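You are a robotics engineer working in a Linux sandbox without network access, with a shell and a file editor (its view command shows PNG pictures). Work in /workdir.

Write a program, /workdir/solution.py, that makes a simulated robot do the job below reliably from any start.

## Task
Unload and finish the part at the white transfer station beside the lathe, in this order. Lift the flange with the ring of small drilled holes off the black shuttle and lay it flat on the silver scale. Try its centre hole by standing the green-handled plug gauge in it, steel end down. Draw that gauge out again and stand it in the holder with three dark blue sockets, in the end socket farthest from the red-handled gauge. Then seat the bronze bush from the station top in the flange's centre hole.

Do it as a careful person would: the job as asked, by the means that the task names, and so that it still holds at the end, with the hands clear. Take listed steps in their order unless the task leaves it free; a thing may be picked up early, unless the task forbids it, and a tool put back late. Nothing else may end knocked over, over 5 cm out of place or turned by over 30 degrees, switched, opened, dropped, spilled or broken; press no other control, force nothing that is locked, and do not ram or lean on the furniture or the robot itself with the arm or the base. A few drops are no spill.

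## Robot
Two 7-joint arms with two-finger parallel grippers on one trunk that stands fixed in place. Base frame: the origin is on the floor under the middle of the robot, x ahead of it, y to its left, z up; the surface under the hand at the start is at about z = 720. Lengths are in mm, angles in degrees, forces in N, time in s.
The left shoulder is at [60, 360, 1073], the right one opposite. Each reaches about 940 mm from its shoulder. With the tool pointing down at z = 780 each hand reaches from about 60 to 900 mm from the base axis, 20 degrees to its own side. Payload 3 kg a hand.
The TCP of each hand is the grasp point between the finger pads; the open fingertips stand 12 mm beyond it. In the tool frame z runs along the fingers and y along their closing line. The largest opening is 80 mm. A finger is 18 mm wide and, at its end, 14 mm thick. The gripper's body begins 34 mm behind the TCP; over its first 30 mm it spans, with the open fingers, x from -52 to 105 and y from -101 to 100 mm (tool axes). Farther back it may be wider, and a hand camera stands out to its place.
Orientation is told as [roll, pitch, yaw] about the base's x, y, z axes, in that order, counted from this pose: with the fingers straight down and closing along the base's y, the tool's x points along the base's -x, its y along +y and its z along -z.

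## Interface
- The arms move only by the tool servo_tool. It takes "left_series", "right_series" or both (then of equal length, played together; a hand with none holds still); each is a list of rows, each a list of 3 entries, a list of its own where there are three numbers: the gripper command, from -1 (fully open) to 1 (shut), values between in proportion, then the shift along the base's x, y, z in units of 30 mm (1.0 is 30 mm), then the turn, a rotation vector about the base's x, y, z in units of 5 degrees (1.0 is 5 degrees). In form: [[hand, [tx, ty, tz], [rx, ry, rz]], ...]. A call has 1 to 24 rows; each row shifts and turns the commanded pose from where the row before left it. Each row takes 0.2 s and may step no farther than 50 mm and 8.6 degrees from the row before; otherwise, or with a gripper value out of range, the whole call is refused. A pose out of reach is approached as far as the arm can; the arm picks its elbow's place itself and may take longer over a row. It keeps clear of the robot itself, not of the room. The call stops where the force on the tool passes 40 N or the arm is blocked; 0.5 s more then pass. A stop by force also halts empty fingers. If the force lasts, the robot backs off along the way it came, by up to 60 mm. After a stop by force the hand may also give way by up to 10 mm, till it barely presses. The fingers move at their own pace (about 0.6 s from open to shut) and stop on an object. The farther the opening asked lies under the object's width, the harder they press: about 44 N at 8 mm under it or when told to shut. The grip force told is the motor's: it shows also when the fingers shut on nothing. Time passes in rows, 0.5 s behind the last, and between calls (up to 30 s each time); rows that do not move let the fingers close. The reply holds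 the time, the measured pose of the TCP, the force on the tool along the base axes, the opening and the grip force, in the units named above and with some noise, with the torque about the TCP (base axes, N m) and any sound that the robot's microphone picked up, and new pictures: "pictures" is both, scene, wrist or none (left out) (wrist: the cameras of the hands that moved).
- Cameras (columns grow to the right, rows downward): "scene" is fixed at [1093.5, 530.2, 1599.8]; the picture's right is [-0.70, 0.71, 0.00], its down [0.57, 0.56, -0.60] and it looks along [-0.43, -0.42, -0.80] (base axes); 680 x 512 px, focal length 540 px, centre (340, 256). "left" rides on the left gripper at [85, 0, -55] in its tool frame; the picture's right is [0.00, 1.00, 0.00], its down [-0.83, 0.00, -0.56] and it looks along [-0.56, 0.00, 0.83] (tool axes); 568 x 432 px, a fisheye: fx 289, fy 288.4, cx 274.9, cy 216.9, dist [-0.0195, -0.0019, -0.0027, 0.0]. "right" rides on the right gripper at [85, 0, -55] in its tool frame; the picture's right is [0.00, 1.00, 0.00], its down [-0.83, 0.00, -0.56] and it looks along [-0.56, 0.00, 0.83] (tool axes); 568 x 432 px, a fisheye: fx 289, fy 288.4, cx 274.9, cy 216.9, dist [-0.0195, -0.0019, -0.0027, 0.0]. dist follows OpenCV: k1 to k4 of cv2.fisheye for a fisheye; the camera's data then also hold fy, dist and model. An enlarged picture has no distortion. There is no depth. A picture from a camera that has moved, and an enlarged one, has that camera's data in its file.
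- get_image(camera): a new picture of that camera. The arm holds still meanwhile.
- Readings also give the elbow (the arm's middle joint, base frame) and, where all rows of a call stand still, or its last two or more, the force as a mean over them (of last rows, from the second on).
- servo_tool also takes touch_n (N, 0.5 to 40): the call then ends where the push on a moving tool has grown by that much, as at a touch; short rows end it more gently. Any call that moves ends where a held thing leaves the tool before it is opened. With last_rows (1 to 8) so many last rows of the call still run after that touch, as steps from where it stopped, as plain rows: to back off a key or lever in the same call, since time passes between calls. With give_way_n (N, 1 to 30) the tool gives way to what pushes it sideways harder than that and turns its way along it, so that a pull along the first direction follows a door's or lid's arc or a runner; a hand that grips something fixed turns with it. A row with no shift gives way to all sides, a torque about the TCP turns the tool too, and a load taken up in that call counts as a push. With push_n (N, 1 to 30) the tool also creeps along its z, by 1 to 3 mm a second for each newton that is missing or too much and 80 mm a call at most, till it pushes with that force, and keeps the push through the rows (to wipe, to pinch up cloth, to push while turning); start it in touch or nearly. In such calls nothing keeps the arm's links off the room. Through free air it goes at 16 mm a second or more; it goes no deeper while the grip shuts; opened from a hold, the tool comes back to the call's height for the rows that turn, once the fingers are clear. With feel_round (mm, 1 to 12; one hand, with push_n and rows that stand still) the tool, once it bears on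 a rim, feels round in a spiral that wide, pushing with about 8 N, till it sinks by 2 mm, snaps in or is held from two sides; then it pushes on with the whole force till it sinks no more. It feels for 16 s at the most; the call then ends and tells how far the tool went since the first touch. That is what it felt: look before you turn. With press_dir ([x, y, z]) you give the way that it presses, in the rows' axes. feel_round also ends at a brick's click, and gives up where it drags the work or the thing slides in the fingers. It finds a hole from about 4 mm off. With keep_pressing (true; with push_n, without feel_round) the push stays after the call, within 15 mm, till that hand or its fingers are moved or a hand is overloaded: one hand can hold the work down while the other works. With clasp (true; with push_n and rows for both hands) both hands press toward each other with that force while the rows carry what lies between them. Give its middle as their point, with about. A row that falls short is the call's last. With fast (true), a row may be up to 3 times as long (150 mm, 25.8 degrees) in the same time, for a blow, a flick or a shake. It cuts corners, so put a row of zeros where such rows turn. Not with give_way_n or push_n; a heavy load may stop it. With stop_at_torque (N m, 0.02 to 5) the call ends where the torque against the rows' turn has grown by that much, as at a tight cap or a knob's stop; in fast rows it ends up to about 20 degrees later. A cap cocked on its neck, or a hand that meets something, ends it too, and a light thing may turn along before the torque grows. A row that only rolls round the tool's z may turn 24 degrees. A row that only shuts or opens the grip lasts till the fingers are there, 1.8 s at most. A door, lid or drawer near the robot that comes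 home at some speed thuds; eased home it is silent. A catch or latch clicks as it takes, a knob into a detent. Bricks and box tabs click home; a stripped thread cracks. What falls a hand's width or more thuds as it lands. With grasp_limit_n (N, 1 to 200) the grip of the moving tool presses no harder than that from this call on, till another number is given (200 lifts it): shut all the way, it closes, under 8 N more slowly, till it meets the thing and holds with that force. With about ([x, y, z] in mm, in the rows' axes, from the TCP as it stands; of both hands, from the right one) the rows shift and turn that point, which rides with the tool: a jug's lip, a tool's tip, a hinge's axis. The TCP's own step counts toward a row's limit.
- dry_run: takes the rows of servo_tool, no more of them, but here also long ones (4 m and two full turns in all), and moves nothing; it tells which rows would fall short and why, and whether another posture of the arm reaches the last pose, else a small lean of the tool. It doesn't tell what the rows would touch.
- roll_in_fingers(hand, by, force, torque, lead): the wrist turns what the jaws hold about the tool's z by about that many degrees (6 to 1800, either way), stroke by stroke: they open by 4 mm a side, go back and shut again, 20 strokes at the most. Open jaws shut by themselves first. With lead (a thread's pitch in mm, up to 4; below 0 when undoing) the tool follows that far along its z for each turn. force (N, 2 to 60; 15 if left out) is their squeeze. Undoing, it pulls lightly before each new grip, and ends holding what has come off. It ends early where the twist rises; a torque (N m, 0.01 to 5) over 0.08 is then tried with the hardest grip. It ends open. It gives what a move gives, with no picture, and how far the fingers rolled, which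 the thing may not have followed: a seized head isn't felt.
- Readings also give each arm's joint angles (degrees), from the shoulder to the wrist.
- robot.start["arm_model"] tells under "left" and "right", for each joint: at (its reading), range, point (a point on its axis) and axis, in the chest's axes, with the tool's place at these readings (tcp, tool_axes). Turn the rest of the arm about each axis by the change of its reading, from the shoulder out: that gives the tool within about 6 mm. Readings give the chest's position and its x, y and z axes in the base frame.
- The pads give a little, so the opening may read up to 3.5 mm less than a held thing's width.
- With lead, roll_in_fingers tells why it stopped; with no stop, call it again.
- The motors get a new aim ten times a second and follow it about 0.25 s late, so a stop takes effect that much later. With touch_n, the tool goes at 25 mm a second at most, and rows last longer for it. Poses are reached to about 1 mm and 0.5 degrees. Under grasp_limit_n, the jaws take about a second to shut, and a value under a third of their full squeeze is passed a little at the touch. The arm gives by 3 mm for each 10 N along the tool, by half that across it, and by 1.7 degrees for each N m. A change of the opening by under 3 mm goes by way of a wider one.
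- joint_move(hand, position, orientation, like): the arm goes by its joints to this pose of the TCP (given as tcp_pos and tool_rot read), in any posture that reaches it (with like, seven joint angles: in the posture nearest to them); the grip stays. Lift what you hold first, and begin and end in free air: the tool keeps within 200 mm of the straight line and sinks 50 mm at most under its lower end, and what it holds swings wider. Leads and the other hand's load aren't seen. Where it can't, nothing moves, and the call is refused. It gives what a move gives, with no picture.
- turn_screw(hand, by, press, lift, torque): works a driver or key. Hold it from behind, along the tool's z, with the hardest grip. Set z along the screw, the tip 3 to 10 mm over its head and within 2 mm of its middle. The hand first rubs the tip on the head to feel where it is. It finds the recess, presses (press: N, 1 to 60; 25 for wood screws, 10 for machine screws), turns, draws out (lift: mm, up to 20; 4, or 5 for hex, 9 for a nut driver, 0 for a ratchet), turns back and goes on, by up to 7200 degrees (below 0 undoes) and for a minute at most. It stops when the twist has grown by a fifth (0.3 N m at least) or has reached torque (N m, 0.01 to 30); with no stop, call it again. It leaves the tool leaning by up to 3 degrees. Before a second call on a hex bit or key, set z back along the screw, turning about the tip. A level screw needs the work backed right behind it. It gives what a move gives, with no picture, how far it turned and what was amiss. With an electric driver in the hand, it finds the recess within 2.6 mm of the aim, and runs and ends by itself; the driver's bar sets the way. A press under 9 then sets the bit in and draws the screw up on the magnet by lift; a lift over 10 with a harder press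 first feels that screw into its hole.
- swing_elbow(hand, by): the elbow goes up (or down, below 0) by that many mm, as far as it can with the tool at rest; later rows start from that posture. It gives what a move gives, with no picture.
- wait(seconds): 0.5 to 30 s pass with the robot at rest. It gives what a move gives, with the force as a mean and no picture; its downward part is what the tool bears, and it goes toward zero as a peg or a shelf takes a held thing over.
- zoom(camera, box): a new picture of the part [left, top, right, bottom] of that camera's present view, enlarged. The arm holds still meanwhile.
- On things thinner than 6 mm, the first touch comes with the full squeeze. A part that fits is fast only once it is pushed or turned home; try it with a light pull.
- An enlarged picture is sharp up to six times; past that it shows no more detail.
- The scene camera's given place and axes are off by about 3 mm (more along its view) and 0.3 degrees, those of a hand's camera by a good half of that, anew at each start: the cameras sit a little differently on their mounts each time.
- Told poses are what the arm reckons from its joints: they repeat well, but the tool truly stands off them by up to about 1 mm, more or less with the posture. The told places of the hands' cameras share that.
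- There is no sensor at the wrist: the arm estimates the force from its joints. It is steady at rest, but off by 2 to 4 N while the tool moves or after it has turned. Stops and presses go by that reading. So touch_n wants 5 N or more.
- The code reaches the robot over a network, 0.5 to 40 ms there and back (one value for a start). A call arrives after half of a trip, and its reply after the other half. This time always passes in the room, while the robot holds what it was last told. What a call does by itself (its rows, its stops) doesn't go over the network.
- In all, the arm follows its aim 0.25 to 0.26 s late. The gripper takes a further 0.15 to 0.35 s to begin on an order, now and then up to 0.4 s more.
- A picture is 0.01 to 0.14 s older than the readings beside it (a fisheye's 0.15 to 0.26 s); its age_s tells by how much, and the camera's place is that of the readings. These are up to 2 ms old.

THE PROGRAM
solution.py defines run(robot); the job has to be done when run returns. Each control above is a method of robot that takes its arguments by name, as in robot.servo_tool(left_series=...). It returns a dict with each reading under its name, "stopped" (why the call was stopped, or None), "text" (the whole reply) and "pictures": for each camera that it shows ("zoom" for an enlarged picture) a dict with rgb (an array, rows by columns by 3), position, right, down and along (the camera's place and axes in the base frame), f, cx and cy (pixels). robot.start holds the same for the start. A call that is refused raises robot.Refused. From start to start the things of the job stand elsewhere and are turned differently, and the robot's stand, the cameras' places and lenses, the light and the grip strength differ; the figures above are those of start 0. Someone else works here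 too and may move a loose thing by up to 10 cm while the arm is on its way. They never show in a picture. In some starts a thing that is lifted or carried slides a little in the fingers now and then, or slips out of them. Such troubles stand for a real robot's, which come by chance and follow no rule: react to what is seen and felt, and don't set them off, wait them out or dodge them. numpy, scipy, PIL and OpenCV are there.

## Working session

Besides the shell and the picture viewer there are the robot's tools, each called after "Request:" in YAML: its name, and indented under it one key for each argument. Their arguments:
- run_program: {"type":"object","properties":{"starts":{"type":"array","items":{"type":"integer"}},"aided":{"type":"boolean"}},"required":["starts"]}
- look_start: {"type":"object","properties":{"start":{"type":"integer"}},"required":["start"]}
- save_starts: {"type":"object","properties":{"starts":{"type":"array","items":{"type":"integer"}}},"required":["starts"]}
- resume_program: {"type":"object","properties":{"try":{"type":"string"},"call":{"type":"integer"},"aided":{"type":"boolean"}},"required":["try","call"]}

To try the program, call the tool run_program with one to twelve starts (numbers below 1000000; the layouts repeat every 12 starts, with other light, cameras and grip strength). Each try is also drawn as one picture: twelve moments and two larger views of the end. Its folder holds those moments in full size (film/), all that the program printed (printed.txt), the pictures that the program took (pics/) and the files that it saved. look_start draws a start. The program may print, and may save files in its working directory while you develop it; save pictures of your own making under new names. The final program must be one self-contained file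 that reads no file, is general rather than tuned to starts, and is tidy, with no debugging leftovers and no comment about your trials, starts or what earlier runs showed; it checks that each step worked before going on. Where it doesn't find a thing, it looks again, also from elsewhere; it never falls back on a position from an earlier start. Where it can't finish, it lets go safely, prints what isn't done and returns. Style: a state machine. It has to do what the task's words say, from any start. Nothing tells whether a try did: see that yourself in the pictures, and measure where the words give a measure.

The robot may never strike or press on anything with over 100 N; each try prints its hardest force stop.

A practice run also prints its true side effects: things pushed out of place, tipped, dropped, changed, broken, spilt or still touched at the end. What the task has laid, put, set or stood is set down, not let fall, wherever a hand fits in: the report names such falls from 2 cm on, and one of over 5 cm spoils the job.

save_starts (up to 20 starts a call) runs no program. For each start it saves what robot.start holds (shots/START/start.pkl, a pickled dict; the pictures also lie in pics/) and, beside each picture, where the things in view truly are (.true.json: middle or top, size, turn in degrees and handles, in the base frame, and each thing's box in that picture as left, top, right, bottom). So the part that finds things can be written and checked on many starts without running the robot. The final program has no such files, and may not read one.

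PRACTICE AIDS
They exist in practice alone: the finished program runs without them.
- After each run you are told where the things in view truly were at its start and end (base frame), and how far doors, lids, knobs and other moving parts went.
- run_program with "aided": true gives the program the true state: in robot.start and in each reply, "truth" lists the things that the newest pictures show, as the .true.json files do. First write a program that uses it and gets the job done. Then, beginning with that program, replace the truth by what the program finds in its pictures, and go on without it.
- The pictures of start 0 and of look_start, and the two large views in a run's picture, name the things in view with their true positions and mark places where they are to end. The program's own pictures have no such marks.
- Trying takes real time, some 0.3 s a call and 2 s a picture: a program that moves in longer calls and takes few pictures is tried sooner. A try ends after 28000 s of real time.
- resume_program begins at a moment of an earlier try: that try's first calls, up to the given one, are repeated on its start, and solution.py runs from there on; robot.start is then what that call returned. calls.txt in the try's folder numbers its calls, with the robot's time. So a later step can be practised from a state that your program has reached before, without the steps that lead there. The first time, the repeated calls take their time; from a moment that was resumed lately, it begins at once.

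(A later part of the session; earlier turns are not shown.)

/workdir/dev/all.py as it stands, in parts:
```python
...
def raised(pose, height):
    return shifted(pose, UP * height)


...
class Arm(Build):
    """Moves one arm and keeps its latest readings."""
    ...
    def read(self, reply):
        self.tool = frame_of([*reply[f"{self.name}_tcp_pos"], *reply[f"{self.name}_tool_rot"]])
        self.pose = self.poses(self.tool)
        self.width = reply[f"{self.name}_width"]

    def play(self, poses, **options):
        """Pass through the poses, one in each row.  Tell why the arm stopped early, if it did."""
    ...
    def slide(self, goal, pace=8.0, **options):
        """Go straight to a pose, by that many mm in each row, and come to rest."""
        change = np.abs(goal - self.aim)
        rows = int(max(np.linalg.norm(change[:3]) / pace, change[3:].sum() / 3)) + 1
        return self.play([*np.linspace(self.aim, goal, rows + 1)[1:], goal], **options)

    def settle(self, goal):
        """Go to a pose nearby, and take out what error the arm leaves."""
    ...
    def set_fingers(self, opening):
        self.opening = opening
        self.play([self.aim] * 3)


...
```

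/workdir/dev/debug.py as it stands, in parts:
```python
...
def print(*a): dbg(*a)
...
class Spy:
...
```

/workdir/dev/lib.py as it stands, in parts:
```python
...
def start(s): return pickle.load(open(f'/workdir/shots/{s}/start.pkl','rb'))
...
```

```bash
cd /workdir/dev; cat debug.py; echo ------; cat build.sh; echo -----; cat show.sh; echo ----; cat x1.py; echo ----; cat x2.py; echo ----; cat mkres.py; echo ---; cat lib.py; echo ---; cat rep.py; echo; cat sim.py
```

```text
# ================= development wrapper
import pickle, time, functools, traceback, builtins, base64, zlib, re
np.set_printoptions(precision=1,suppress=True,linewidth=200,legacy='1.25')
NAMES={FLANGE:'drilled flange',SCALE:'parts scale',HOLDER:'gauge holder',RED_GAUGE:'red plug gauge',GAUGE:'green plug gauge',BUSH:'bronze bush'}
HALF={FLANGE:16,SCALE:9,HOLDER:16.5,RED_GAUGE:57.5,GAUGE:57.5,BUSH:14}
DBG=[]; RESUME=None; EXPERIMENT=None
def dbg(*a): DBG.append(' '.join(str(x) for x in a))
def print(*a): dbg(*a)
def say(*a): dbg(*a); builtins.print(*a)
class Spy:
    def __init__(s,r,start=None):
        s.r=r; s.start=start or r.start; s.Refused=r.Refused; s.T={}; s.n=0; s.clock=0; s.fresh=set(); s.eat(r.start)
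    def eat(s,rep):
        if rep.get('truth'): s.fresh=set()
        for t in rep.get('truth') or []:
            o=s.T.get(t['name']); s.fresh.add(t['name']); t['held']=t['name']==NAMES.get(JOB and JOB.held)
            if o and 'centre' in t and np.abs(np.subtract(t['centre'],o['centre'])).max()>2.5 and not t['held'] and 'tare' not in t['name']:
                dbg('      TRUTH','put' if o.get('held') else 'moved',t['name'],o['centre'],'->',t['centre'],'tilt',t.get('tilt'))
            s.T[t['name']]=t
    def __getattr__(s,k):
        f=getattr(s.r,k)
        def g(**kw):
            rep=f(**kw); s.n+=1; s.eat(rep); s.clock=rep.get('clock',s.clock); s.last=rep
            LOG.append(('call',s.n,k,kw,{a:b for a,b in rep.items() if a not in('pictures','truth')}))
            for p in (rep.get('pictures') or {}).values(): p['call']=s.n
            if k=='servo_tool':
                h='left' if 'left_series' in kw else 'right'; o=' '.join('%s=%s'%(a,b) for a,b in kw.items() if 'series' not in a and a!='press_dir')
                snd=[l for l in rep['text'].split('\n') if 'sound' in l or 'heard' in l or 'first touch' in l]
                if rep['stopped'] or o or snd: dbg('      #%d'%s.n,h,o,np.array(rep[h+'_tcp_pos']+rep[h+'_tool_rot']),'F',np.array(rep[h+'_contact_force']),'w',rep[h+'_width'],(rep['stopped'] or '')[:130],snd or '')
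            return rep
        return g
JOB=None; LOG=[]
def versus(name,place):
    t=JOB.robot.T.get(NAMES[name]); c=carry_points(place,UP[None]*HALF[name])[0]
    return '%s %s tilt %.1f'%(name,c,slant(axis_of(place)))+(' err %s true tilt %s%s'%(c-t['centre'],t['tilt'],'' if NAMES[name] in JOB.robot.fresh else ' (old)') if t else '')
def wrapm(cls,name,after=None,before=None):
    f=getattr(cls,name,None)
    if not f: return
    @functools.wraps(f)
    def g(self,*a,**k):
        b=before(self,*a,**k) if before else None
        t=time.process_time(); r=f(self,*a,**k)
        if after: after(self,r,b,time.process_time()-t,*a,**k)
        return r
    setattr(cls,name,g)
def freeze(x,j):
    if isinstance(x,Arm): return ('@arm',j.arms.index(x))
    if isinstance(x,tuple) and hasattr(x,'_fields'): return ('@nt',type(x).__name__,{k:freeze(v,j) for k,v in x._asdict().items()})
    if isinstance(x,Counter): return ('@counter',[(freeze(k,j),v) for k,v in x.items()])
    if isinstance(x,list): return [freeze(v,j) for v in x]
    if isinstance(x,dict): return {k:freeze(v,j) for k,v in x.items()}
    return None if isinstance(x,View) or callable(x) else copy.deepcopy(x)
def thaw(x,j):
    if isinstance(x,tuple) and x and isinstance(x[0],str):
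        if x[0]=='@arm': return j.arms[x[1]]
        if x[0]=='@nt':
            if x[1]=='Step': return next(s for s in STEPS if (s.thing,s.support)==(x[2]['thing'],x[2]['support']))
            c=globals()[x[1]]; return c(*[thaw(x[2].get(k),j) for k in c._fields])
        if x[0]=='@counter': return Counter({thaw(k,j):v for k,v in x[1]})
    if isinstance(x,list): return [thaw(v,j) for v in x]
    if isinstance(x,dict): return {k:thaw(v,j) for k,v in x.items()}
    return x
def parts(j): return [j,j.bench,*j.arms,j.scene,*j.eyes.values()]
def snapshot(j):
    return [{k:freeze(v,j) for k,v in o.__dict__.items() if k not in('robot','arms','eyes','scene','bench','first','balls','column')} for o in parts(j)]
def restore(robot,snap):
    c=Camera.__init__
    def init(s,robot,name,arm=None): s.robot=robot
    Camera.__init__=init; j=Job(robot); Camera.__init__=c
    for o,d in zip(parts(j),snap): o.__dict__.update({k:thaw(v,j) for k,v in d.items()})
    return j
def state_hook(nm):
    def b(self):
        dbg('== #%d t=%.0f cpu=%.0f %s [%s -> %s] %s at %s'%(self.robot.n,self.robot.clock,time.process_time(),nm,self.step.thing,self.step.support,self.arm.name,self.arm.pose),'w',self.arm.width)
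        LOG.append(('state',self.robot.n,nm,snapshot(self),dict(self.robot.T)))
    return b
for nm in 'survey locate approach grip lift carry align lower insert release press_home verify recover finish give_up nudge'.split(): wrapm(Job,nm,before=state_hook(nm))
def _rev(self,r,b,t,view,names):
    ch=[n for n in self.places if n not in b[0] or self.places[n] is not b[0][n]]
    for n in ch:
        t_=JOB.robot.T.get(NAMES[n]); e=np.linalg.norm(carry_points(self.places[n],UP[None]*HALF[n])[0]-t_['centre']) if t_ else 0
        if n not in b[0] or n in b[1] or np.linalg.norm(origin_of(self.places[n])-origin_of(b[0][n]))>5 or e>5: dbg('    review #%s: %s g%.1f'%(view.call,versus(n,self.places[n]),self.grains[n]))
    if self.missing-b[1]: dbg('    review #%s: now missing'%view.call,self.missing-b[1])
    if t>6: dbg('    review took %.1f'%t)
wrapm(Bench,'review',_rev,lambda self,*a:(dict(self.places),set(self.missing)))
TR=[]
wrapm(Bench,'track',lambda self,r,b,t,*a,**k:TR.append(round(float(r.score),2)))
wrapm(Cell,'inspect',lambda self,r,b,t,n,*a:dbg('    inspect #%d'%self.robot.n,versus(n,r),TR[:6]),lambda *a:TR.clear())
wrapm(Job,'measure_hold',lambda self,r,b,t,*a:dbg('    hold #%d'%self.robot.n,pose_of(self.hold),versus(self.held,self.held_place()),TR[:6]),lambda *a:TR.clear())
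wrapm(Job,'make_plan',lambda self,r,b,t:dbg('    plan',r.arm.name,'hold',pose_of(r.hold),'pose',r.pose,'spot',None if r.spot is None else pose_of(r.spot@frame([0,0,0],TOOL_DOWN)),'cost %.1f (%.1fs)'%(r.cost,t)))
wrapm(Planner,'route',lambda self,r,b,t,*a:dbg('    route',self.build.name,r and ' '.join(str(np.rint(c).astype(int).tolist()) for c in r[1:]),'room %.0f'%min(self.room(self.line(a,b)).min() for a,b in zip(r,r[1:])) if r else '','(%.1fs)'%t))
def _view(self,r,b,t,picture,blockers=()):
    r.call=picture.get('call',0)
    if JOB: LOG.append(('view',r.call,self.name,{**{k:v for k,v in picture.items() if k!='rgb'},'png':cv2.imencode('.png',picture['rgb'])[1]},snapshot(JOB),{k:JOB.robot.T[k] for k in JOB.robot.fresh}))
wrapm(Camera,'view',_view)
def run(robot):
    global JOB
    try:
        if RESUME:
            st,n,nm,snap,T=pickle.loads(zlib.decompress(base64.b64decode(RESUME)))
            spy=Spy(robot,st); spy.n=n; spy.T=T; JOB=restore(spy,snap); JOB.survey=getattr(JOB,nm)
        else: JOB=Job(Spy(robot))
        if EXPERIMENT: EXPERIMENT(JOB)
        else: JOB.run()
    except Exception: say(traceback.format_exc())
    finally:
        pickle.dump(({k:v for k,v in JOB.robot.start.items() if k!='pictures'},LOG),open('log.pkl','wb'))
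        open('dbg.txt','w').write('\n'.join(DBG)+'\n')
        builtins.print('cpu %.0f'%time.process_time(),dict(Counter(re.sub('^[^:]*: ','',l)[:60] for l in DBG if l.startswith('Setback'))),[l[:40] for l in DBG if l.startswith(('Not done','The '))])
------
#!/bin/bash
# build.sh [final]
cd /workdir/dev
if [ "$1" = final ]; then cat src/*.py > ../solution.py; else cat src/*.py debug.py "$@" > ../solution.py; fi
python3 -m py_compile ../solution.py; d=hist/$(date +%d%H%M%S); mkdir -p $d; cp src/*.py debug.py $d; wc -l ../solution.py
-----
#!/bin/bash
# show.sh run from to
f=$(ls /workdir/runs/$1/dbg.txt /workdir/runs/$1/printed.txt 2>/dev/null | head -1)
sed -e 's/np.float64(\([0-9.]*\))/\1/g; s/stopped in row \([0-9]*\) ([a-z]* hand): /STOP /; s/the force on the tool changed by as much as was asked.*/touch/; s/; the commanded pos[e ]*//; s/Setback while going to [^:]*:/SETBACK/; s/  */ /g; s/green gauge/G/g; s/\[ /[/g; s/true tilt/tt/; s/the [a-z]* tool went since the first touch/went/' $f | grep -v "^ route" | awk -v a=${2:-0} -v b=${3:-9999} '{ if (match($0,/#[0-9]+/)) {n=substr($0,RSTART+1,RLENGTH-1)+0; if(n>0)c=n}; if (c>=a && c<=b) print }' | cut -c1-${W:-190}
----
def EXPERIMENT(j):
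    j.steps=[STEPS[0],STEPS[3]]
    l=j.lower
    j.lower=lambda: (state_hook('lower')(j) if j.held==BUSH else l())
    j.run()
----
def tilted(j,off,theta=12,dip=2.3,over=(2.0,3.5),back=4.5,touch=True):
    arm=j.arm; rest=j.rest; depth=j.step.depth
    def at(fw,up,th): return arm.poses(frame(mouth+(15+fw)*f+up*UP,turn(th*g))@frame(-15*f,rest[:3,:3])@j.hold)
    sl=[]
    for side in (1,-1,0):
        f=(side or (1 if sl[0]>sl[1] else -1))*unit(arm.tool[:3,1]*[1,1,0]); g=np.cross(UP,f)
        mouth=origin_of(rest)+UP*depth+off[0]*g+off[1]*f
        sl.append(arm.posture(at(0,0,theta)).slack)
    lowedge=15*f@rest[:3,:3]
    def foot(): d=carry_points(j.held_place(),lowedge[None])[0]-mouth-15*f; return np.array([d@g,d@f,d[2]])
    def F(): d=np.array(j.robot.last[arm.name+'_contact_force']); return 'F%s'%np.rint([d@g,d@f,d[2]]).astype(int)
    out=[]
    arm.slide(at(4,4,theta))
    arm.feel(at(4,-6,theta),8); out+=[foot()[2].round(1),F()]
    z=foot()[2]
    arm.slide(at(4,z+2,theta)); arm.slide(at(-back,z+2,theta)); arm.slide(at(-back,z-dip,theta),pace=2); out+=[foot(),F()]
    arm.slide(at(over[0],z-dip,theta),pace=1.5); out+=[foot(),F()]
    arm.play([at(x,z-dip,t) for x,t in zip(np.linspace(*over,12),np.linspace(theta,0,12))]); out+= [foot(),F()]
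    arm.feel(raised(arm.aim,-30)); out.append(foot())
    arm.slide(raised(arm.aim,8-foot()[2]),pace=4)
    j.align(); d=origin_of(j.rest)-origin_of(rest)
    say(off,*out,'hold',pose_of(j.hold)[:5],'moved',np.array([d@g,d@f]))
def EXPERIMENT(j):
    for k,off in enumerate([(0,0),(1.5,0),(-1.5,0),(0,1.5),(0,-1.5),(1,1),(-1,-1),(2.5,0),(-2.5,0)]): tilted(j,off)
----
"""mkres.py run call [state] -> resume.py"""
import pickle,sys,zlib,base64
st,L=pickle.load(open(f'/workdir/runs/{sys.argv[1]}/log.pkl','rb'))
e=[e for e in L if e[0]=='state' and e[1]==int(sys.argv[2])][0]
open('/workdir/dev/resume.py','w').write('RESUME=%r\n'%base64.b64encode(zlib.compress(pickle.dumps((st,e[1],(sys.argv[3:] or [e[2]])[0],e[3],e[4])))))
print(e[1:3])
---
import glob, pickle, json, sys, time
sys.path.insert(0,'/workdir/dev')
exec(compile(''.join(open(f).read() for f in sorted(glob.glob('/workdir/dev/src/*.py'))),'/workdir/dev/all.py','exec'))
open('/workdir/dev/all.py','w').write(''.join(open(f).read() for f in sorted(glob.glob('/workdir/dev/src/*.py'))))
from tab import truth
from mont import mont
from geo import loadpic
np.set_printoptions(precision=2,suppress=True,linewidth=200)
def start(s): return pickle.load(open(f'/workdir/shots/{s}/start.pkl','rb'))
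def draw(view,items,s=2,crop=True,g=0.7):
    im=cv2.resize(view.rgb[:,:,::-1].astype(np.uint8),None,fx=s,fy=s,interpolation=cv2.INTER_CUBIC); im=(255*(im/255.)**g).astype(np.uint8); allp=[]
    for shape,place in items:
        m=match_edges(view,shape,place,0.8)
        if m is None: continue
        px=view.pixels(carry_points(place,m.points)); allp.append(px)
        for p,mi,w in zip(px,m.misses,m.weights):
            cv2.circle(im,tuple(int(x) for x in ((p+0.5)*s-0.5)*8),8,(0,255,0) if abs(mi)<max(1.1,shape.slack/view.grain(origin_of(place))) and w>0.3 else (0,0,255),-1,cv2.LINE_AA,3)
    if crop and allp:
        a=np.vstack(allp); lo=np.maximum(a.min(0)-15,0)*s; hi=(a.max(0)+15)*s; im=im[int(lo[1]):int(hi[1]),int(lo[0]):int(hi[0])]
    return np.ascontiguousarray(im)

def calib(c,T):
    v=View(c,c['position'])
    f=max((fit_shape([v],OPEN_FINGERS,T@frame([k*0.83,y,-k*0.56]),[3,3,3,0,0,0],4) for k in(-3,0,3) for y in(-1.5,1.5)),key=lambda f:f.score)
    return (origin_of(T)-origin_of(f.frame))@T[:3,:3],f
def tool(rd,h): return frame_of(list(rd[h+'_tcp_pos'])+list(rd[h+'_tool_rot']))
def tframe(t):
    R=turn(UP*t['yaw'])
    if t['tilt']>10 and 'flange' in t['name']: R=R@turn([0,-15.2,0])
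    return frame(t['centre'],R)@frame([0,0,-t['size'][2]/2])
def runviews(run,s):
    d=start(s); off={h:calib(d['pictures'][h],tool(d,h))[0] for h in('left','right')}
    out=[]
    for _,cam,c,rd,tr in pickle.load(open(f'/workdir/runs/{run}/log.pkl','rb')):
        h=[h for h in off if np.linalg.norm(c['position']-np.array(rd[h+'_tcp_pos']))<130]
        T=tool(rd,h[0]) if h else None
        v=View(c,c['position']+(T[:3,:3]@off[h[0]] if h else 0),colour_cast(d['pictures'][h[0] if h else 'scene']))
        if h:
            w=rd[h[0]+'_width']/2
            v.blockers=placed([box((-32,32),(-110,110),(-100,-34))]+[b for s_ in(-1,1) for b in (box((-10,10),sorted((s_*(w+0.5),s_*(w+16))),(-8,12)),box((-11,11),sorted((s_*(w+7),s_*(w+30))),(-35,-6)))],T)
        v.T=T; v.cam=cam; v.truth={t['name']:t for t in tr or []}
        out.append(v)
    return out
def sframe(s):
    f=truth(s)['drilled flange']; R=turn(UP*(f['yaw']+90)); o=np.array(f['centre'])+R@[0,0.7,0]; o[2]=720
    return frame(o,R)
def startviews(s,cams=('scene','left','right')):
    d=start(s); out=[]
    for h in cams:
        c=d['pictures'][h]
        if h=='scene': v=View(c,c['position'],colour_cast(c))
        else:
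            T=tool(d,h); w=40
            v=View(c,c['position']+T[:3,:3]@calib(c,T)[0],colour_cast(c),placed([box((-32,32),(-110,110),(-100,-34))]+[b for s_ in(-1,1) for b in (box((-10,10),sorted((s_*(w+0.5),s_*(w+16))),(-8,12)),box((-11,11),sorted((s_*(w+7),s_*(w+30))),(-35,-6)))],T))
        v.cam=h; out.append(v)
    return out
NAMES={FLANGE:'drilled flange',SCALE:'parts scale',HOLDER:'gauge holder',RED_GAUGE:'red plug gauge',GAUGE:'green plug gauge',BUSH:'bronze bush'}
def truth2(s):
    T={}
    for k in (s%12,s%12+12):
        if k<20: T.update(truth(k))
    return T
---
import glob
def rep(n,*pairs):
    p=glob.glob(f'/workdir/dev/src/{n}_*.py')[0]; s=open(p).read()
    for a,b in zip(pairs[::2],pairs[1::2]):
        assert s.count(a)==1,(s.count(a),a)
        s=s.replace(a,b)
    open(p,'w').write(s)

"""kinematic rehearsal of the planner on true layouts (no pictures)"""
from lib import *
import lib
np.set_printoptions(precision=0)
class R:
    Refused=KeyError
    def __init__(s,st): s.start=st
def mkjob(s):
    j=Job(R(start(s))); j.bench.station=sframe(s); T=truth2(s)
    if s==10:
        T['gauge holder']=dict(name='',centre=[328,-8,736.5],yaw=-90,tilt=0,size=[0,0,33]); T['red plug gauge']=dict(name='',centre=[328,-66,785.5],yaw=0,tilt=0,size=[0,0,115])
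    for n in MODELS: j.bench.note(n,tframe(T[NAMES[n]]))
    return j
def play(self,poses,**k):
    self.aim=self.pose=poses[-1]; self.tool=frame_of(self.pose); lib.ROWS+=len(poses)
Arm.play=play; Cell.glance=lambda *a:None; Cell.check_grip=lambda s:None; lib.ROWS=0
r0=Planner.route
VERB=True
def route(self,a,b):
    t=time.time(); r=r0(self,a,b)
    if VERB and (not r or len(r)>2): print('        route',self.build.name,r and ' '.join(str(np.rint(c).astype(int).tolist()) for c in r),'room %.0f'%min(self.room(self.line(a,b)).min() for a,b in zip(r,r[1:])) if r else '','(%.1fs)'%(time.time()-t))
    return r
Planner.route=route
def rehearse(j):
    middle = carry_points(j.bench.station, np.array([[-260.0, -100.0, 0.0]]))[0]
    j.engage(j.nearer_arm(middle)); j.look_over(middle, bearing(j.bench.station[:3, 0]) - 90 * j.arm.side)
    again=0
    while j.steps:
        th=j.step.thing; t=time.time(); p=j.plan=j.make_plan(); t=time.time()-t; j.engage(p.arm); a=j.arm
        c=j.choose_rest(a,p.hold,p.pose[5],p.spot); off=apart(origin_of(c.rest),origin_of(j.bench.places[SCALE]))
        if VERB: print('  ',th,a.name,'hold',pose_of(p.hold)[[1,4]],'pick',p.pose,'put',c.pose,'slack',a.posture(np.array([p.pose,c.pose])).slack,'cost %.0f put %.0f'%(p.cost,c.cost),'SPOT' if p.spot is not None else '','off %.0f'%off if th==FLANGE else '','%.1fs'%t)
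        a.width=a.opening=HANDLING[th].opening
        if apart(a.pose,p.pose)>60: j.look_over(origin_of(j.bench.places[th]),p.pose[5])
        j.travel(a,raised(p.pose,HOVER)); j.held,j.hold=th,p.hold; j.bench.forget(th); a.opening=0; a.width=HANDLING[th].widths[1]-2
        a.play([raised(p.pose,HOVER+5)]); j.travel(a,raised(c.pose,HOVER+5)); j.held=None; j.bench.note(th,frame(origin_of(c.rest))); a.width=a.opening=HANDLING[th].opening
        if th==FLANGE and not again:
            again=1; p=j.plan_move(c.rest)
            if p and apart(origin_of(j.choose_rest(p.arm,p.hold,p.pose[5],None).rest),origin_of(j.bench.places[SCALE]))<off-25: continue
        elif p.spot is not None: continue
        j.steps.pop(0)
if __name__=='__main__':
    for s in map(int,sys.argv[1:]):
        print('layout',s); lib.ROWS=0
        try: rehearse(mkjob(s))
        except Setback as e: print('   SETBACK',e)
        print('   rows',lib.ROWS)
```

```bash
cd /workdir; ls runs/009_start5 runs/009_start5/film; ls runs/009_start5/pics | head -100; cat shots/5/pics/*scene*.true.json | head -80
```

```text
runs/009_start5:
calls.txt
film
film.png
log.pkl
pics
printed.txt
solution.py

runs/009_start5/film:
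00_0s.png
01_26s.png
02_47s.png
03_64s.png
04_82s.png
05_98s.png
06_120s.png
07_140s.png
08_171s.png
09_213s.png
10_242s.png
11_279s.png
000_left.json
000_left.png
000_right.json
000_right.png
000_scene.json
000_scene.png
005_right.json
005_right.png
008_right.json
008_right.png
010_right.json
010_right.png
011_zoom.json
011_zoom.png
028_scene.json
028_scene.png
029_right.json
029_right.png
031_right.json
031_right.png
032_scene.json
032_scene.png
046_right.json
046_right.png
047_zoom.json
047_zoom.png
051_right.json
051_right.png
053_right.json
053_right.png
054_zoom.json
054_zoom.png
073_right.json
073_right.png
074_scene.json
074_scene.png
076_right.json
076_right.png
079_right.json
079_right.png
080_zoom.json
080_zoom.png
094_right.json
094_right.png
095_scene.json
095_scene.png
097_right.json
097_right.png
100_right.json
100_right.png
101_zoom.json
101_zoom.png
108_right.json
108_right.png
109_scene.json
109_scene.png
113_right.json
113_right.png
115_right.json
115_right.png
116_zoom.json
116_zoom.png
121_right.json
121_right.png
122_scene.json
122_scene.png
125_right.json
125_right.png
129_right.json
129_right.png
130_zoom.json
130_zoom.png
146_right.json
146_right.png
147_scene.json
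147_scene.png
151_right.json
151_right.png
152_scene.json
152_scene.png
154_right.json
154_right.png
156_right.json
156_right.png
157_zoom.json
157_zoom.png
{"time_s": 0.0, "things": [{"name": "drilled flange", "centre": [790.0, -301.0, 798.0], "size": [180.0, 180.0, 32.0], "yaw": -90.0, "tilt": 15, "foot_top_z": [760.0, 836.0], "box": [447, 229, 542, 287]}, {"name": "parts scale", "centre": [790.0, -547.0, 729.0], "size": [170.0, 220.0, 18.0], "yaw": -121.0, "tilt": 0, "foot_top_z": [720.0, 738.0], "box": [348, 306, 463, 422]}, {"name": "green plug gauge", "centre": [375.0, -416.0, 777.0], "size": [30.0, 30.0, 115.0], "yaw": -3.0, "tilt": 0, "foot_top_z": [720.0, 835.0], "box": [287, 180, 301, 228]}, {"name": "drilled flange bore", "top": [790.0, -305.0, 783.0], "size": [30.0, 30.0], "yaw": -34.0}, {"name": "left gauge socket", "top": [310.0, -375.0, 728.0], "size": [33.0, 33.0], "yaw": -90.0}, {"name": "bronze bush", "centre": [303.0, -649.0, 734.0], "size": [36.0, 36.0, 28.0], "yaw": 18.0, "tilt": 0, "foot_top_z": [720.0, 748.0], "box": [177, 250, 196, 270]}, {"name": "red plug gauge", "centre": [310.0, -492.0, 785.0], "size": [30.0, 30.0, 115.0], "yaw": -90.0, "tilt": 0, "foot_top_z": [728.0, 843.0], "box": [238, 181, 254, 222]}, {"name": "socket", "centre": [290.0, -152.0, 734.0], "size": [19.0, 18.0, 28.0], "yaw": -90.0, "tilt": 0, "foot_top_z": [720.0, 748.0], "box": [342, 142, 350, 156]}, {"name": "gauge holder", "centre": [310.0, -433.0, 736.0], "size": [180.0, 70.0, 33.0], "yaw": -90.0, "tilt": 0, "foot_top_z": [720.0, 753.0], "box": [238, 183, 307, 243]}, {"name": "parts scale tare button", "centre": [688.0, -549.0, 739.0], "handles": [[688.0, -549.0, 741.0]], "moves": "slides", "axis": [0.0, 0.0, -1.0], "now": -0.0, "shut_open": [0.0, 2.0], "box": [360, 325,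 370, 333]}]}
```

View /workdir/start0/pics/000_scene.png

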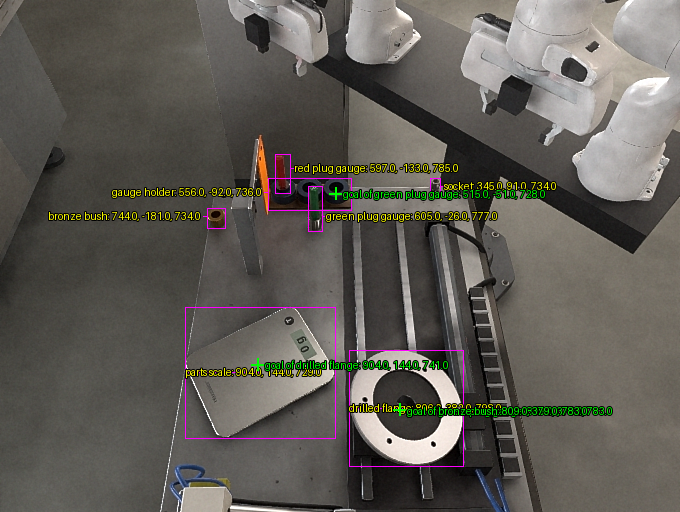

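```bash
cd /workdir/dev; W=170 bash show.sh 009_start5 30 200 | head -130
```

```text
== #31 t=58 cpu=10 lower [flange -> scale] right at [739.1 -553.4 762.4 0.5 0. 98. ] w 75.3
 #32 right {'touch_n': 10.0} [739.9, -553.4, 757.9] [-0.4, -0.2, 98.0] F [-3.2, 1.8, 1.4] w 75.3 STOP touch
== #32 t=60 cpu=10 release [flange -> scale] right at [739.9 -553.4 757.9 -0.4 -0.2 98. ] w 75.3
== #34 t=64 cpu=10 verify [flange -> scale] right at [739.8 -553.5 802.4 -0.4 -0.2 98. ] w 80.0
 inspect #38 flange [790.8 -546.1 755.2] tilt 2.2 err [-0.2 -0.1 1.2] tt 0 [0.63, 0.63]
Done: lay the flange on the scale.
== #38 t=69 cpu=11 locate [G -> flange] right at [789.2 -545.7 974. 0. 0.1 98. ] w 80.0
 plan right hold [0. 0. 92. 0. 20. 0.] pose [375.6 -415. 812. -0. 20. 10.8] spot None cost 6.1 (0.1s)
 plan right hold [0. 0. 92. 0. 20. 0.] pose [376.9 -415.8 812. 0. 20. 1.9] spot None cost 4.5 (0.1s)
== #41 t=77 cpu=12 approach [G -> flange] right at [376.5 -415.1 974.1 -0.1 0. 10.8] w 80.0
 inspect #44 G [376.4 -415.7 777.5] tilt 0.0 err [1.4 0.3 0.5] tt 0 [0.93, 0.95]
== #44 t=80 cpu=12 grip [G -> flange] right at [377.6 -416.5 856.1 0. 19.7 2.1] w 49.9
 #51 right {'touch_n': 10.0} [376.5, -415.7, 812.9] [0.0, 20.4, 2.1] F [-0.5, 1.9, 0.8] w 49.9 
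SETBACK the G is not in the fingers.
== #55 t=96 cpu=12 recover [G -> flange] right at [375.7 -415.3 861.1 0. 20. 2.1] w 0.0
 TRUTH moved green plug gauge [419.0, -418.0, 771.0] -> [462.0, -430.0, 733.0] tilt 94
== #57 t=100 cpu=12 locate [G -> flange] right at [375.5 -415.4 906.1 0. 20. 2.1] w 49.5
 review #59: G [459.7 -430.7 739.6] tilt 94.2 err [-2.3 -0.7 6.6] tt 94 g1.0
 plan right hold [0. 0. 85. 0. -50. 0.] pose [486.9 -434.4 737.6 -3.5 44.2 -9.9] spot [531. -461.1 720. ] cost 76.9 (1.2s)
 review #62: scale [719.3 -524.1 729. ] tilt 0.0 err [2.3 3.9 0. ] tt 0 g1.8
 plan right hold [0. 0. 85. 0. -50. 0.] pose [486.9 -434.4 737.6 -3.5 44.2 -9.9] spot [531. -461.1 720. ] cost 76.8 (1.2s)
== #62 t=106 cpu=17 approach [G -> flange] right at [402.7 -423. 974.3 0.1 0. -9.9] w 49.5
 review #64: G [463.7 -430.2 732.8] tilt 92.9 err [1.7 -0.2 -0.2] tt 94 g0.5
 inspect #65 G [464. -430.1 732.7] tilt 93.4 err [2. -0.1 -0.3] tt 94 [0.95, 0.95]
== #65 t=113 cpu=18 grip [G -> flange] right at [486.1 -434.2 782.3 -3.8 44. -10.3] w 49.5
 #69 right {'touch_n': 10.0} [491.7, -433.9, 736.6] [-3.2, 43.4, -9.3] F [-1.3, -0.6, -0.3] w 49.5 STOP touch
 #70 right {'touch_n': 14} [491.3, -433.5, 736.3] [-2.6, 43.2, -9.1] F [1.1, 1.6, 2.3] w 49.9 STOP touch
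SETBACK the fingers met something before they were round the G.
== #70 t=121 cpu=18 recover [G -> flange] right at [491.3 -433.5 736.3 -2.6 43.2 -9.1] w 49.9
== #72 t=124 cpu=18 locate [G -> flange] right at [491.3 -433.9 780.7 -2.8 43.2 -9.3] w 49.5
SETBACK no hand can take the G there.
== #72 t=124 cpu=24 recover [G -> flange] right at [491.3 -433.9 780.7 -2.8 43.2 -9.3] w 49.5
== #74 t=133 cpu=24 locate [G -> flange] right at [491.4 -433.5 825.7 -2.8 43.2 -9.3] w 49.5
 review #76: G [459.8 -430.5 740.8] tilt 94.9 err [-2.2 -0.5 7.8] tt 94 g1.0
 review #77: G [493.1 -457.3 768.7] tilt 89.3 err [31.1 -27.3 35.7] tt 94 g2.0
 plan right hold [0. 0. 85. 0. -25. 0.] pose [520.1 -462.6 769. -10.3 64. -20.4] spot [531. -461.1 720. ] cost 55.8 (1.2s)
 review #79: G [458.9 -430.3 746.5] tilt 97.2 err [-3.1 -0.3 13.5] tt 94 g1.0
 plan right hold [0. 0. 85. 0. -50. 0.] pose [485.9 -434.1 743. -7.7 47. -12.9] spot [531. -461.1 720. ] cost 79.4 (1.2s)
== #79 t=144 cpu=30 approach [G -> flange] right at [436.9 -445.9 974.4 -0.2 0.1 -20.4] w 49.5
 review #81: G [464.1 -430.1 732.9] tilt 93.0 err [2.1 -0.1 -0.1] tt 94 g0.6
 inspect #82 G [464.1 -430. 732.4] tilt 92.4 err [2.1 0. -0.6] tt 94 [0.93, 0.93]
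SETBACK the G or something near it has moved.
== #82 t=151 cpu=31 recover [G -> flange] right at [486.2 -433.8 787.3 -8.1 46.9 -13.4] w 49.5
== #84 t=155 cpu=31 locate [G -> flange] right at [486.2 -433.7 832.4 -8.1 46.8 -13.4] w 49.5
SETBACK no hand can take the G there.
== #84 t=155 cpu=38 recover [G -> flange] right at [486.2 -433.7 832.4 -8.1 46.8 -13.4] w 49.5
== #86 t=165 cpu=38 locate [G -> flange] right at [486.3 -433.7 877.9 -8.1 46.8 -13.3] w 49.5
 review #88: G [460.8 -430.7 738.2] tilt 94.3 err [-1.2 -0.7 5.2] tt 94 g1.0
 plan right hold [0. 0. 85. 0. 75. 0.] pose [488. -434.2 736.1 3.3 -19.3 171.7] spot [501. -461.2 720. ] cost 87.2 (1.5s)
 plan right hold [0. 0. 85. 0. 75. 0.] pose [488. -434.2 736.1 3.3 -19.3 171.7] spot [501. -461.2 720. ] cost 85.9 (1.2s)
== #92 t=180 cpu=43 approach [G -> flange] right at [405. -422.2 973.7 -0.2 0.1 171.3] w 49.5
 review #94: now missing {'G'}
SETBACK the G is not where it was seen.
== #95 t=187 cpu=45 recover [G -> flange] right at [488.8 -433.6 780. 3.1 -19.6 171.4] w 49.5
== #97 t=192 cpu=45 locate [G -> flange] right at [488.7 -433.2 824.9 3.1 -19.6 171.4] w 49.5
 review #100: G [473.8 -437.5 743. ] tilt 92.1 err [11.8 -7.5 10. ] tt 94 g2.1
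 plan right hold [0. 0. 85. 0. -50. 0.] pose [500.9 -441.9 742. -4.2 42.1 -11.9] spot [531. -461.1 720. ] cost 77.0 (1.2s)
 review #103: G [459.9 -430.4 741.6] tilt 95.3 err [-2.1 -0.4 8.6] tt 94 g1.0
 plan right hold [0. 0. 85. 0. -50. 0.] pose [487. -434.1 739.1 1.7 45.3 -6.7] spot [531. -461.1 720. ] cost 72.8 (1.2s)
== #103 t=205 cpu=50 approach [G -> flange] right at [416.7 -427.5 973.7 -0.2 0. -12.2] w 49.5
 review #106: G [464.1 -430.6 733.4] tilt 92.9 err [2.1 -0.6 0.4] tt 94 g0.5
 inspect #107 G [464.1 -430.3 732.6] tilt 92.3 err [2.1 -0.3 -0.4] tt 94 [0.92, 0.92]
== #107 t=214 cpu=51 grip [G -> flange] right at [487.7 -433.3 782.9 1.3 45.2 -7. ] w 49.5
 #114 right {'touch_n': 10.0} [491.3, -433.6, 735.6] [1.5, 42.5, -6.5] F [-0.9, 0.0, 0.1] w 49.5 STOP touch
 #115 right {'touch_n': 14} [491.4, -433.5, 735.2] [0.8, 42.6, -7.1] F [-2.6, 3.1, 11.1] w 49.5 
SETBACK the fingers met something before they were round the G.
== #115 t=224 cpu=51 recover [G -> flange] right at [491.4 -433.5 735.2 0.8 42.6 -7.1] w 49.5
== #117 t=227 cpu=51 locate [G -> flange] right at [491.5 -433.6 776.5 1.7 42.4 -6.3] w 49.5
SETBACK no hand can take the G there.
== #117 t=227 cpu=57 recover [G -> flange] right at [491.5 -433.6 776.5 1.7 42.4 -6.3] w 49.5
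== #119 t=236 cpu=57 locate [G -> flange] right at [491.3 -433.5 821.9 1.7 42.4 -6.3] w 49.5
SETBACK no hand can take the G there.
== #122 t=241 cpu=65 recover [G -> flange] right at [406.9 -423.3 975.1 0.2 -0.1 -6.3] w 49.5
== #124 t=252 cpu=65 locate [G -> flange] right at [407.1 -423.4 1020.2 0.2 -0.1 -6.3] w 49.5
 review #126: G [460.3 -430.9 739.6] tilt 94.5 err [-1.7 -0.9 6.6] tt 94 g1.0
 plan right hold [0. 0. 85. 0. -50. 0.] pose [487.5 -434.7 737.4 -3.6 44.4 -10.2] spot [531. -461.1 720. ] cost 78.1 (1.2s)
 plan right hold [0. 0. 85. 0. -50. 0.] pose [487.5 -434.7 737.4 -3.6 44.4 -10.2] spot [531. -461.1 720. ] cost 78.1 (1.2s)
== #129 t=258 cpu=70 approach [G -> flange] right at [403.9 -423.5 974.9 0.2 0. -9.9] w 49.5
 review #131: G [463.9 -430.1 732.6] tilt 93.2 err [1.9 -0.1 -0.4] tt 94 g0.5
 inspect #132 G [464.3 -430. 732.6] tilt 93.3 err [2.3 -0. -0.4] tt 94 [0.96, 0.96]
== #132 t=266 cpu=71 grip [G -> flange] right at [487.1 -434.9 782.9 -3.1 44.3 -9.6] w 49.5
 #139 right {'touch_n': 10.0} [491.8, -433.6, 736.2] [-3.0, 43.6, -9.0] F [-0.5, -0.4, 1.6] w 49.5 STOP touch
 #140 right {'touch_n': 14} [491.5, -433.5, 735.9] [-2.2, 43.4, -8.7] F [0.5, -0.2, 0.8] w 49.5 STOP touch
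SETBACK the fingers met something before they were round the G.
== #140 t=276 cpu=71 recover [G -> flange] right at [491.5 -433.5 735.9 -2.2 43.4 -8.7] w 49.5
== #142 t=280 cpu=71 locate [G -> flange] right at [492.3 -433.9 780.8 -2.4 43.4 -8.8] w 49.5
SETBACK no hand can take the G there.
== #142 t=280 cpu=77 give_up [G -> flange] right at [492.3 -433.9 780.8 -2.4 43.4 -8.8] w 49.5
Not done: stand the G in the flange's centre hole; stand the G in the holder; seat the bush in the flange.
cpu 77
```

View /workdir/runs/009_start5/film.png

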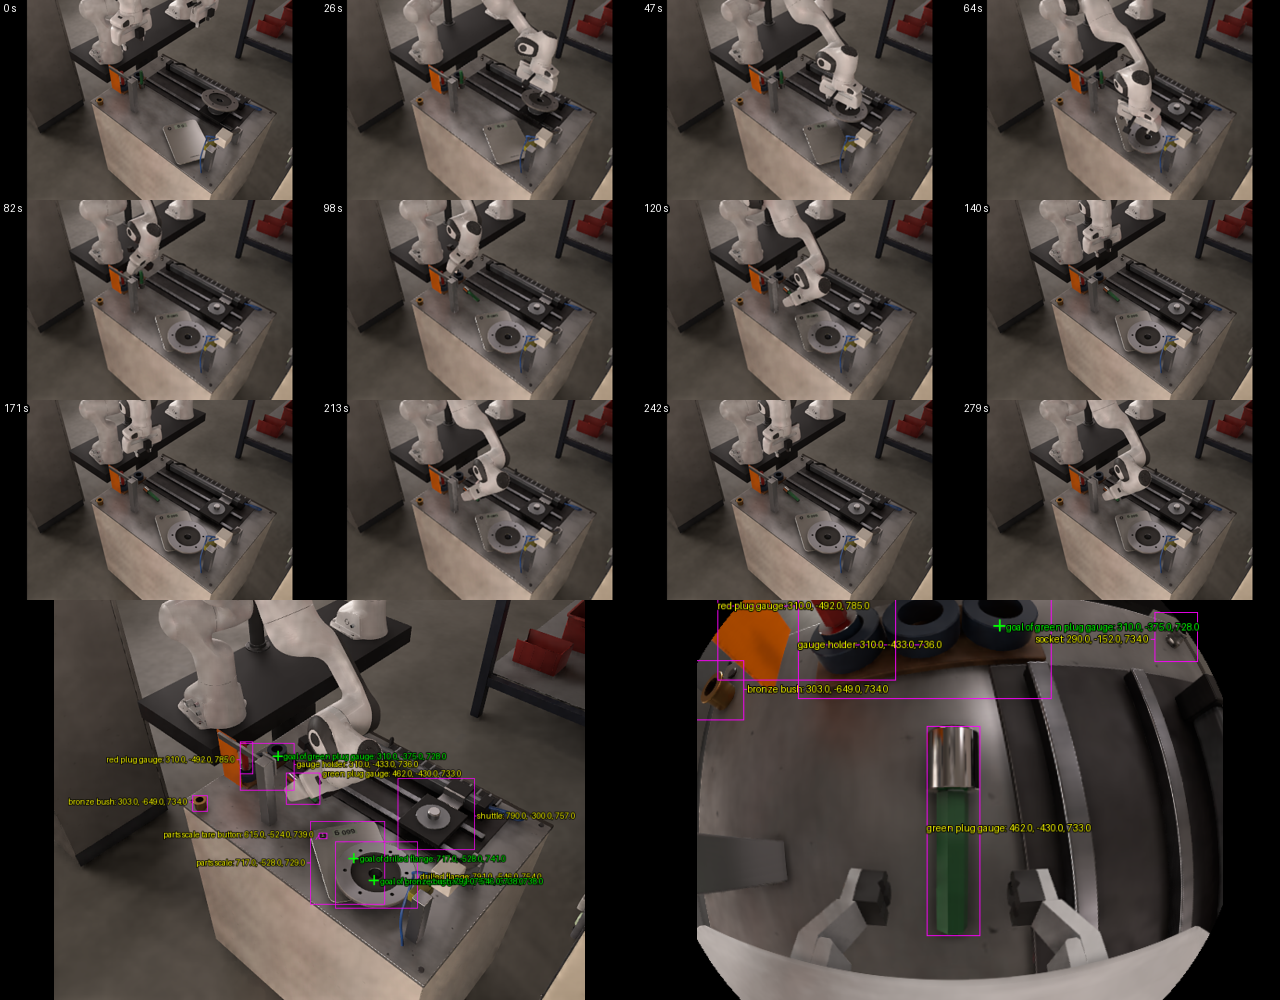

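```bash
cd /workdir/dev; sed -n 55,62p ../runs/009_start5/calls.txt | cut -c1-150; cat > x3.py <<'EOF'
def run(robot):
    st=pickle.loads(zlib.decompress(base64.b64decode(ST)))
    spy=Spy(robot,st); arm=Arm(spy,'right'); arm.read(robot.wait(seconds=0.5)); arm.aim=arm.pose; arm.opening=40
    def T(tag):
        spy.get_image(camera='right'); t=spy.T['green plug gauge']; builtins.print(tag,t['centre'],t['tilt'],t['yaw'],t['foot_top_z'],'tcp',arm.pose,'w',arm.width,spy.last.get('right_gripper_force'))
    g=np.array([504.4,-437.4,733.5,0,0,-10.])
    arm.slide(raised(g,60),pace=15); arm.settle(raised(g,10)); arm.slide(g,pace=2); T('down')
    arm.set_fingers(0.0); T('shut')
    builtins.print(arm.slide(raised(g,40),pace=5)); T('lift 40 full')
    r=robot.wait(seconds=2); builtins.print(r['right_mean force'],r['right_moment'],r['right_gripper_force']); T('waited')
    for L in (12,8,5):
        builtins.print(arm.play([arm.aim]*6,grasp_limit_n=L),spy.last['right_gripper_force']); T('limit %s'%L)
    for h in (70,100,115):
        builtins.print(arm.slide(raised(g,h),pace=5)); T('lift %s'%h)
    for L in (4,3,2,1.5,1):
        builtins.print(arm.play([arm.aim]*8,grasp_limit_n=L),spy.last['right_gripper_force']); T('limit %s'%L)
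    arm.play([arm.aim]*5,grasp_limit_n=200); T('firm')
EOF
python3 - <<'EOF'
import pickle,zlib,base64
st=pickle.load(open('/workdir/shots/5/start.pkl','rb')); st.pop('pictures'); st.pop('truth',None)
open('/workdir/dev/st.py','w').write('ST=%r\n'%base64.b64encode(zlib.compress(pickle.dumps(st))))
EOF
bash build.sh st.py x3.py
```

```text
55 95.9 s servo_tool
56 97.6 s servo_tool
57 99.5 s servo_tool
58 101.7 s servo_tool
59 101.7 s get_image
60 102.3 s get_image
61 105.7 s servo_tool
62 105.7 s get_image
1662 ../solution.py
```

Request:
resume_program:
  try: "009_start5"
  call: 57
  aided: true

```text
start 5: the program ran to its end; ended at 141 s after 39 calls; force stops 0; side effects: none; picture: runs/014_start5/film.png
truly, at the start (base frame, mm): drilled flange middle [790.0, -301.0, 798.0], turned -90.0 degrees; parts scale middle [790.0, -547.0, 729.0], turned -121.0 degrees; green plug gauge middle [375.0, -416.0, 777.0], turned -3.0 degrees; drilled flange bore top [790.0, -305.0, 783.0], turned -34.0 degrees; left gauge socket top [310.0, -375.0, 728.0], turned -90.0 degrees; bronze bush middle [303.0, -649.0, 734.0], turned 18.0 degrees; red plug gauge middle [310.0, -492.0, 785.0], turned -90.0 degrees; socket middle [290.0, -152.0, 734.0], turned -90.0 degrees; gauge holder middle [310.0, -433.0, 736.0], turned -90.0 degrees; parts scale tare button middle [688.0, -549.0, 739.0], slid to -0.0 (shut 0.0, open 2.0)
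truly, at the end (base frame, mm): drilled flange middle [791.0, -546.0, 754.0], turned -82.0 degrees; parts scale middle [717.0, -528.0, 729.0], turned -125.0 degrees; green plug gauge middle [507.0, -439.0, 777.0], turned 50.0 degrees; drilled flange bore top [791.0, -546.0, 738.0], turned -27.0 degrees; left gauge socket top [310.0, -375.0, 728.0], turned -90.0 degrees; bronze bush middle [303.0, -649.0, 734.0], turned 18.0 degrees; parts scale tare button middle [615.0, -524.0, 739.0], slid to -0.0 (shut 0.0, open 2.0); red plug gauge middle [310.0, -492.0, 785.0], turned -90.0 degrees; gauge holder middle [310.0, -433.0, 736.0], turned -90.0 degrees; shuttle middle [790.0, -300.0, 757.0], slid to 0.0 (shut 0.0, open 340.0); socket middle [290.0, -152.0, 734.0], turned -90.0 degrees
truly, parts that move: parts scale tare button slides from 0 (shut) to 2 (open) mm: -0 at the start, -0 to -0 on the way, -0 at the end; shuttle slides from 0 (shut) to 340 (open) mm: 0 at the start, 0 to 0 on the way, 0 at the end; cycle start button slides from 0 (shut) to 4 (open) mm: -0 at the start, -0 to -0 on the way, -0 at the end; work lamp key slides from 0 (shut) to 4 (open) mm: -0 at the start, -0 to -0 on the way, -0 at the end; shuttle valve turns from -40 (shut) to 40 (open) degrees: -40 at the start, -40 to -40 on the way, -40 at the end; station air cock turns from 0 (shut) to 90 (open) degrees: 90 at the start, 90 to 90 on the way, 90 at the end
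down [462.0, -430.0, 733.0] 94 87.0 [708.0, 758.0] tcp [ 505.2 -437.3  733.4    0.1    0.   -10.1] w 39.8 None
shut [462.0, -431.0, 733.0] 94 85.0 [708.0, 758.0] tcp [ 505.2 -437.4  733.4    0.1    0.1  -10. ] w 16.8 None
None
lift 40 full [462.0, -430.0, 769.0] 90 79.0 [747.0, 790.0] tcp [ 505.1 -437.5  772.6    0.1    0.2  -10.1] w 16.4 None
[-0.16, 0.53, -4.14] [-0.05, -0.35, 0.1] 24.2
waited [462.0, -430.0, 769.0] 90 79.0 [747.0, 790.0] tcp [ 505.1 -437.5  772.6    0.1    0.2  -10.1] w 16.4 None
None 12.4
limit 12 [462.0, -430.0, 769.0] 89 79.0 [747.0, 791.0] tcp [ 505.1 -437.5  772.9    0.1    0.   -10.1] w 16.8 None
None 7.6
limit 8 [465.0, -430.0, 753.0] 70 69.0 [714.0, 792.0] tcp [ 505.4 -437.1  773.8    0.     0.4  -10.1] w 15.6 None
None 4.7
limit 5 [465.0, -430.0, 753.0] 70 69.0 [714.0, 792.0] tcp [ 505.4 -437.1  773.7    0.     0.4  -10.1] w 15.6 None
None
lift 70 [473.0, -431.0, 768.0] 49 59.0 [715.0, 821.0] tcp [ 505.3 -437.1  803.2    0.1    0.4  -10.1] w 15.6 None
None
lift 100 [498.0, -437.0, 779.0] 12 51.0 [719.0, 840.0] tcp [ 504.7 -437.4  833.1    0.     0.4  -10.1] w 15.6 None
None
lift 115 [500.0, -437.0, 793.0] 10 50.0 [733.0, 853.0] tcp [ 504.7 -437.5  847.9    0.     0.4  -10.1] w 15.6 None
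None 4.6
limit 4 [500.0, -437.0, 793.0] 9 50.0 [733.0, 853.0] tcp [ 504.7 -437.5  847.8    0.     0.4  -10.1] w 15.6 None
None 4.3
limit 3 [500.0, -437.0, 793.0] 9 50.0 [733.0, 853.0] tcp [ 504.7 -437.5  847.8    0.     0.4  -10.1] w 15.6 None
stopped in row 7 (right hand): the held thing left the tool; the commanded pose is now the measured one 0.0
limit 2 [507.0, -439.0, 777.0] 0 50.0 [720.0, 835.0] tcp [ 504.9 -437.6  849.5   -0.     0.3  -10.1] w 13.7 None
None 18.8
limit 1.5 [507.0, -439.0, 777.0] 0 50.0 [720.0, 835.0] tcp [ 504.8 -437.6  849.5   -0.     0.3  -10.1] w 0.0 None
None 18.9
limit 1 [507.0, -439.0, 777.0] 0 50.0 [720.0, 835.0] tcp [ 504.8 -437.6  849.5   -0.     0.3  -10.1] w 0.0 None
firm [507.0, -439.0, 777.0] 0 50.0 [720.0, 835.0] tcp [ 504.8 -437.6  849.5   -0.     0.3  -10.1] w 0.0 None
```

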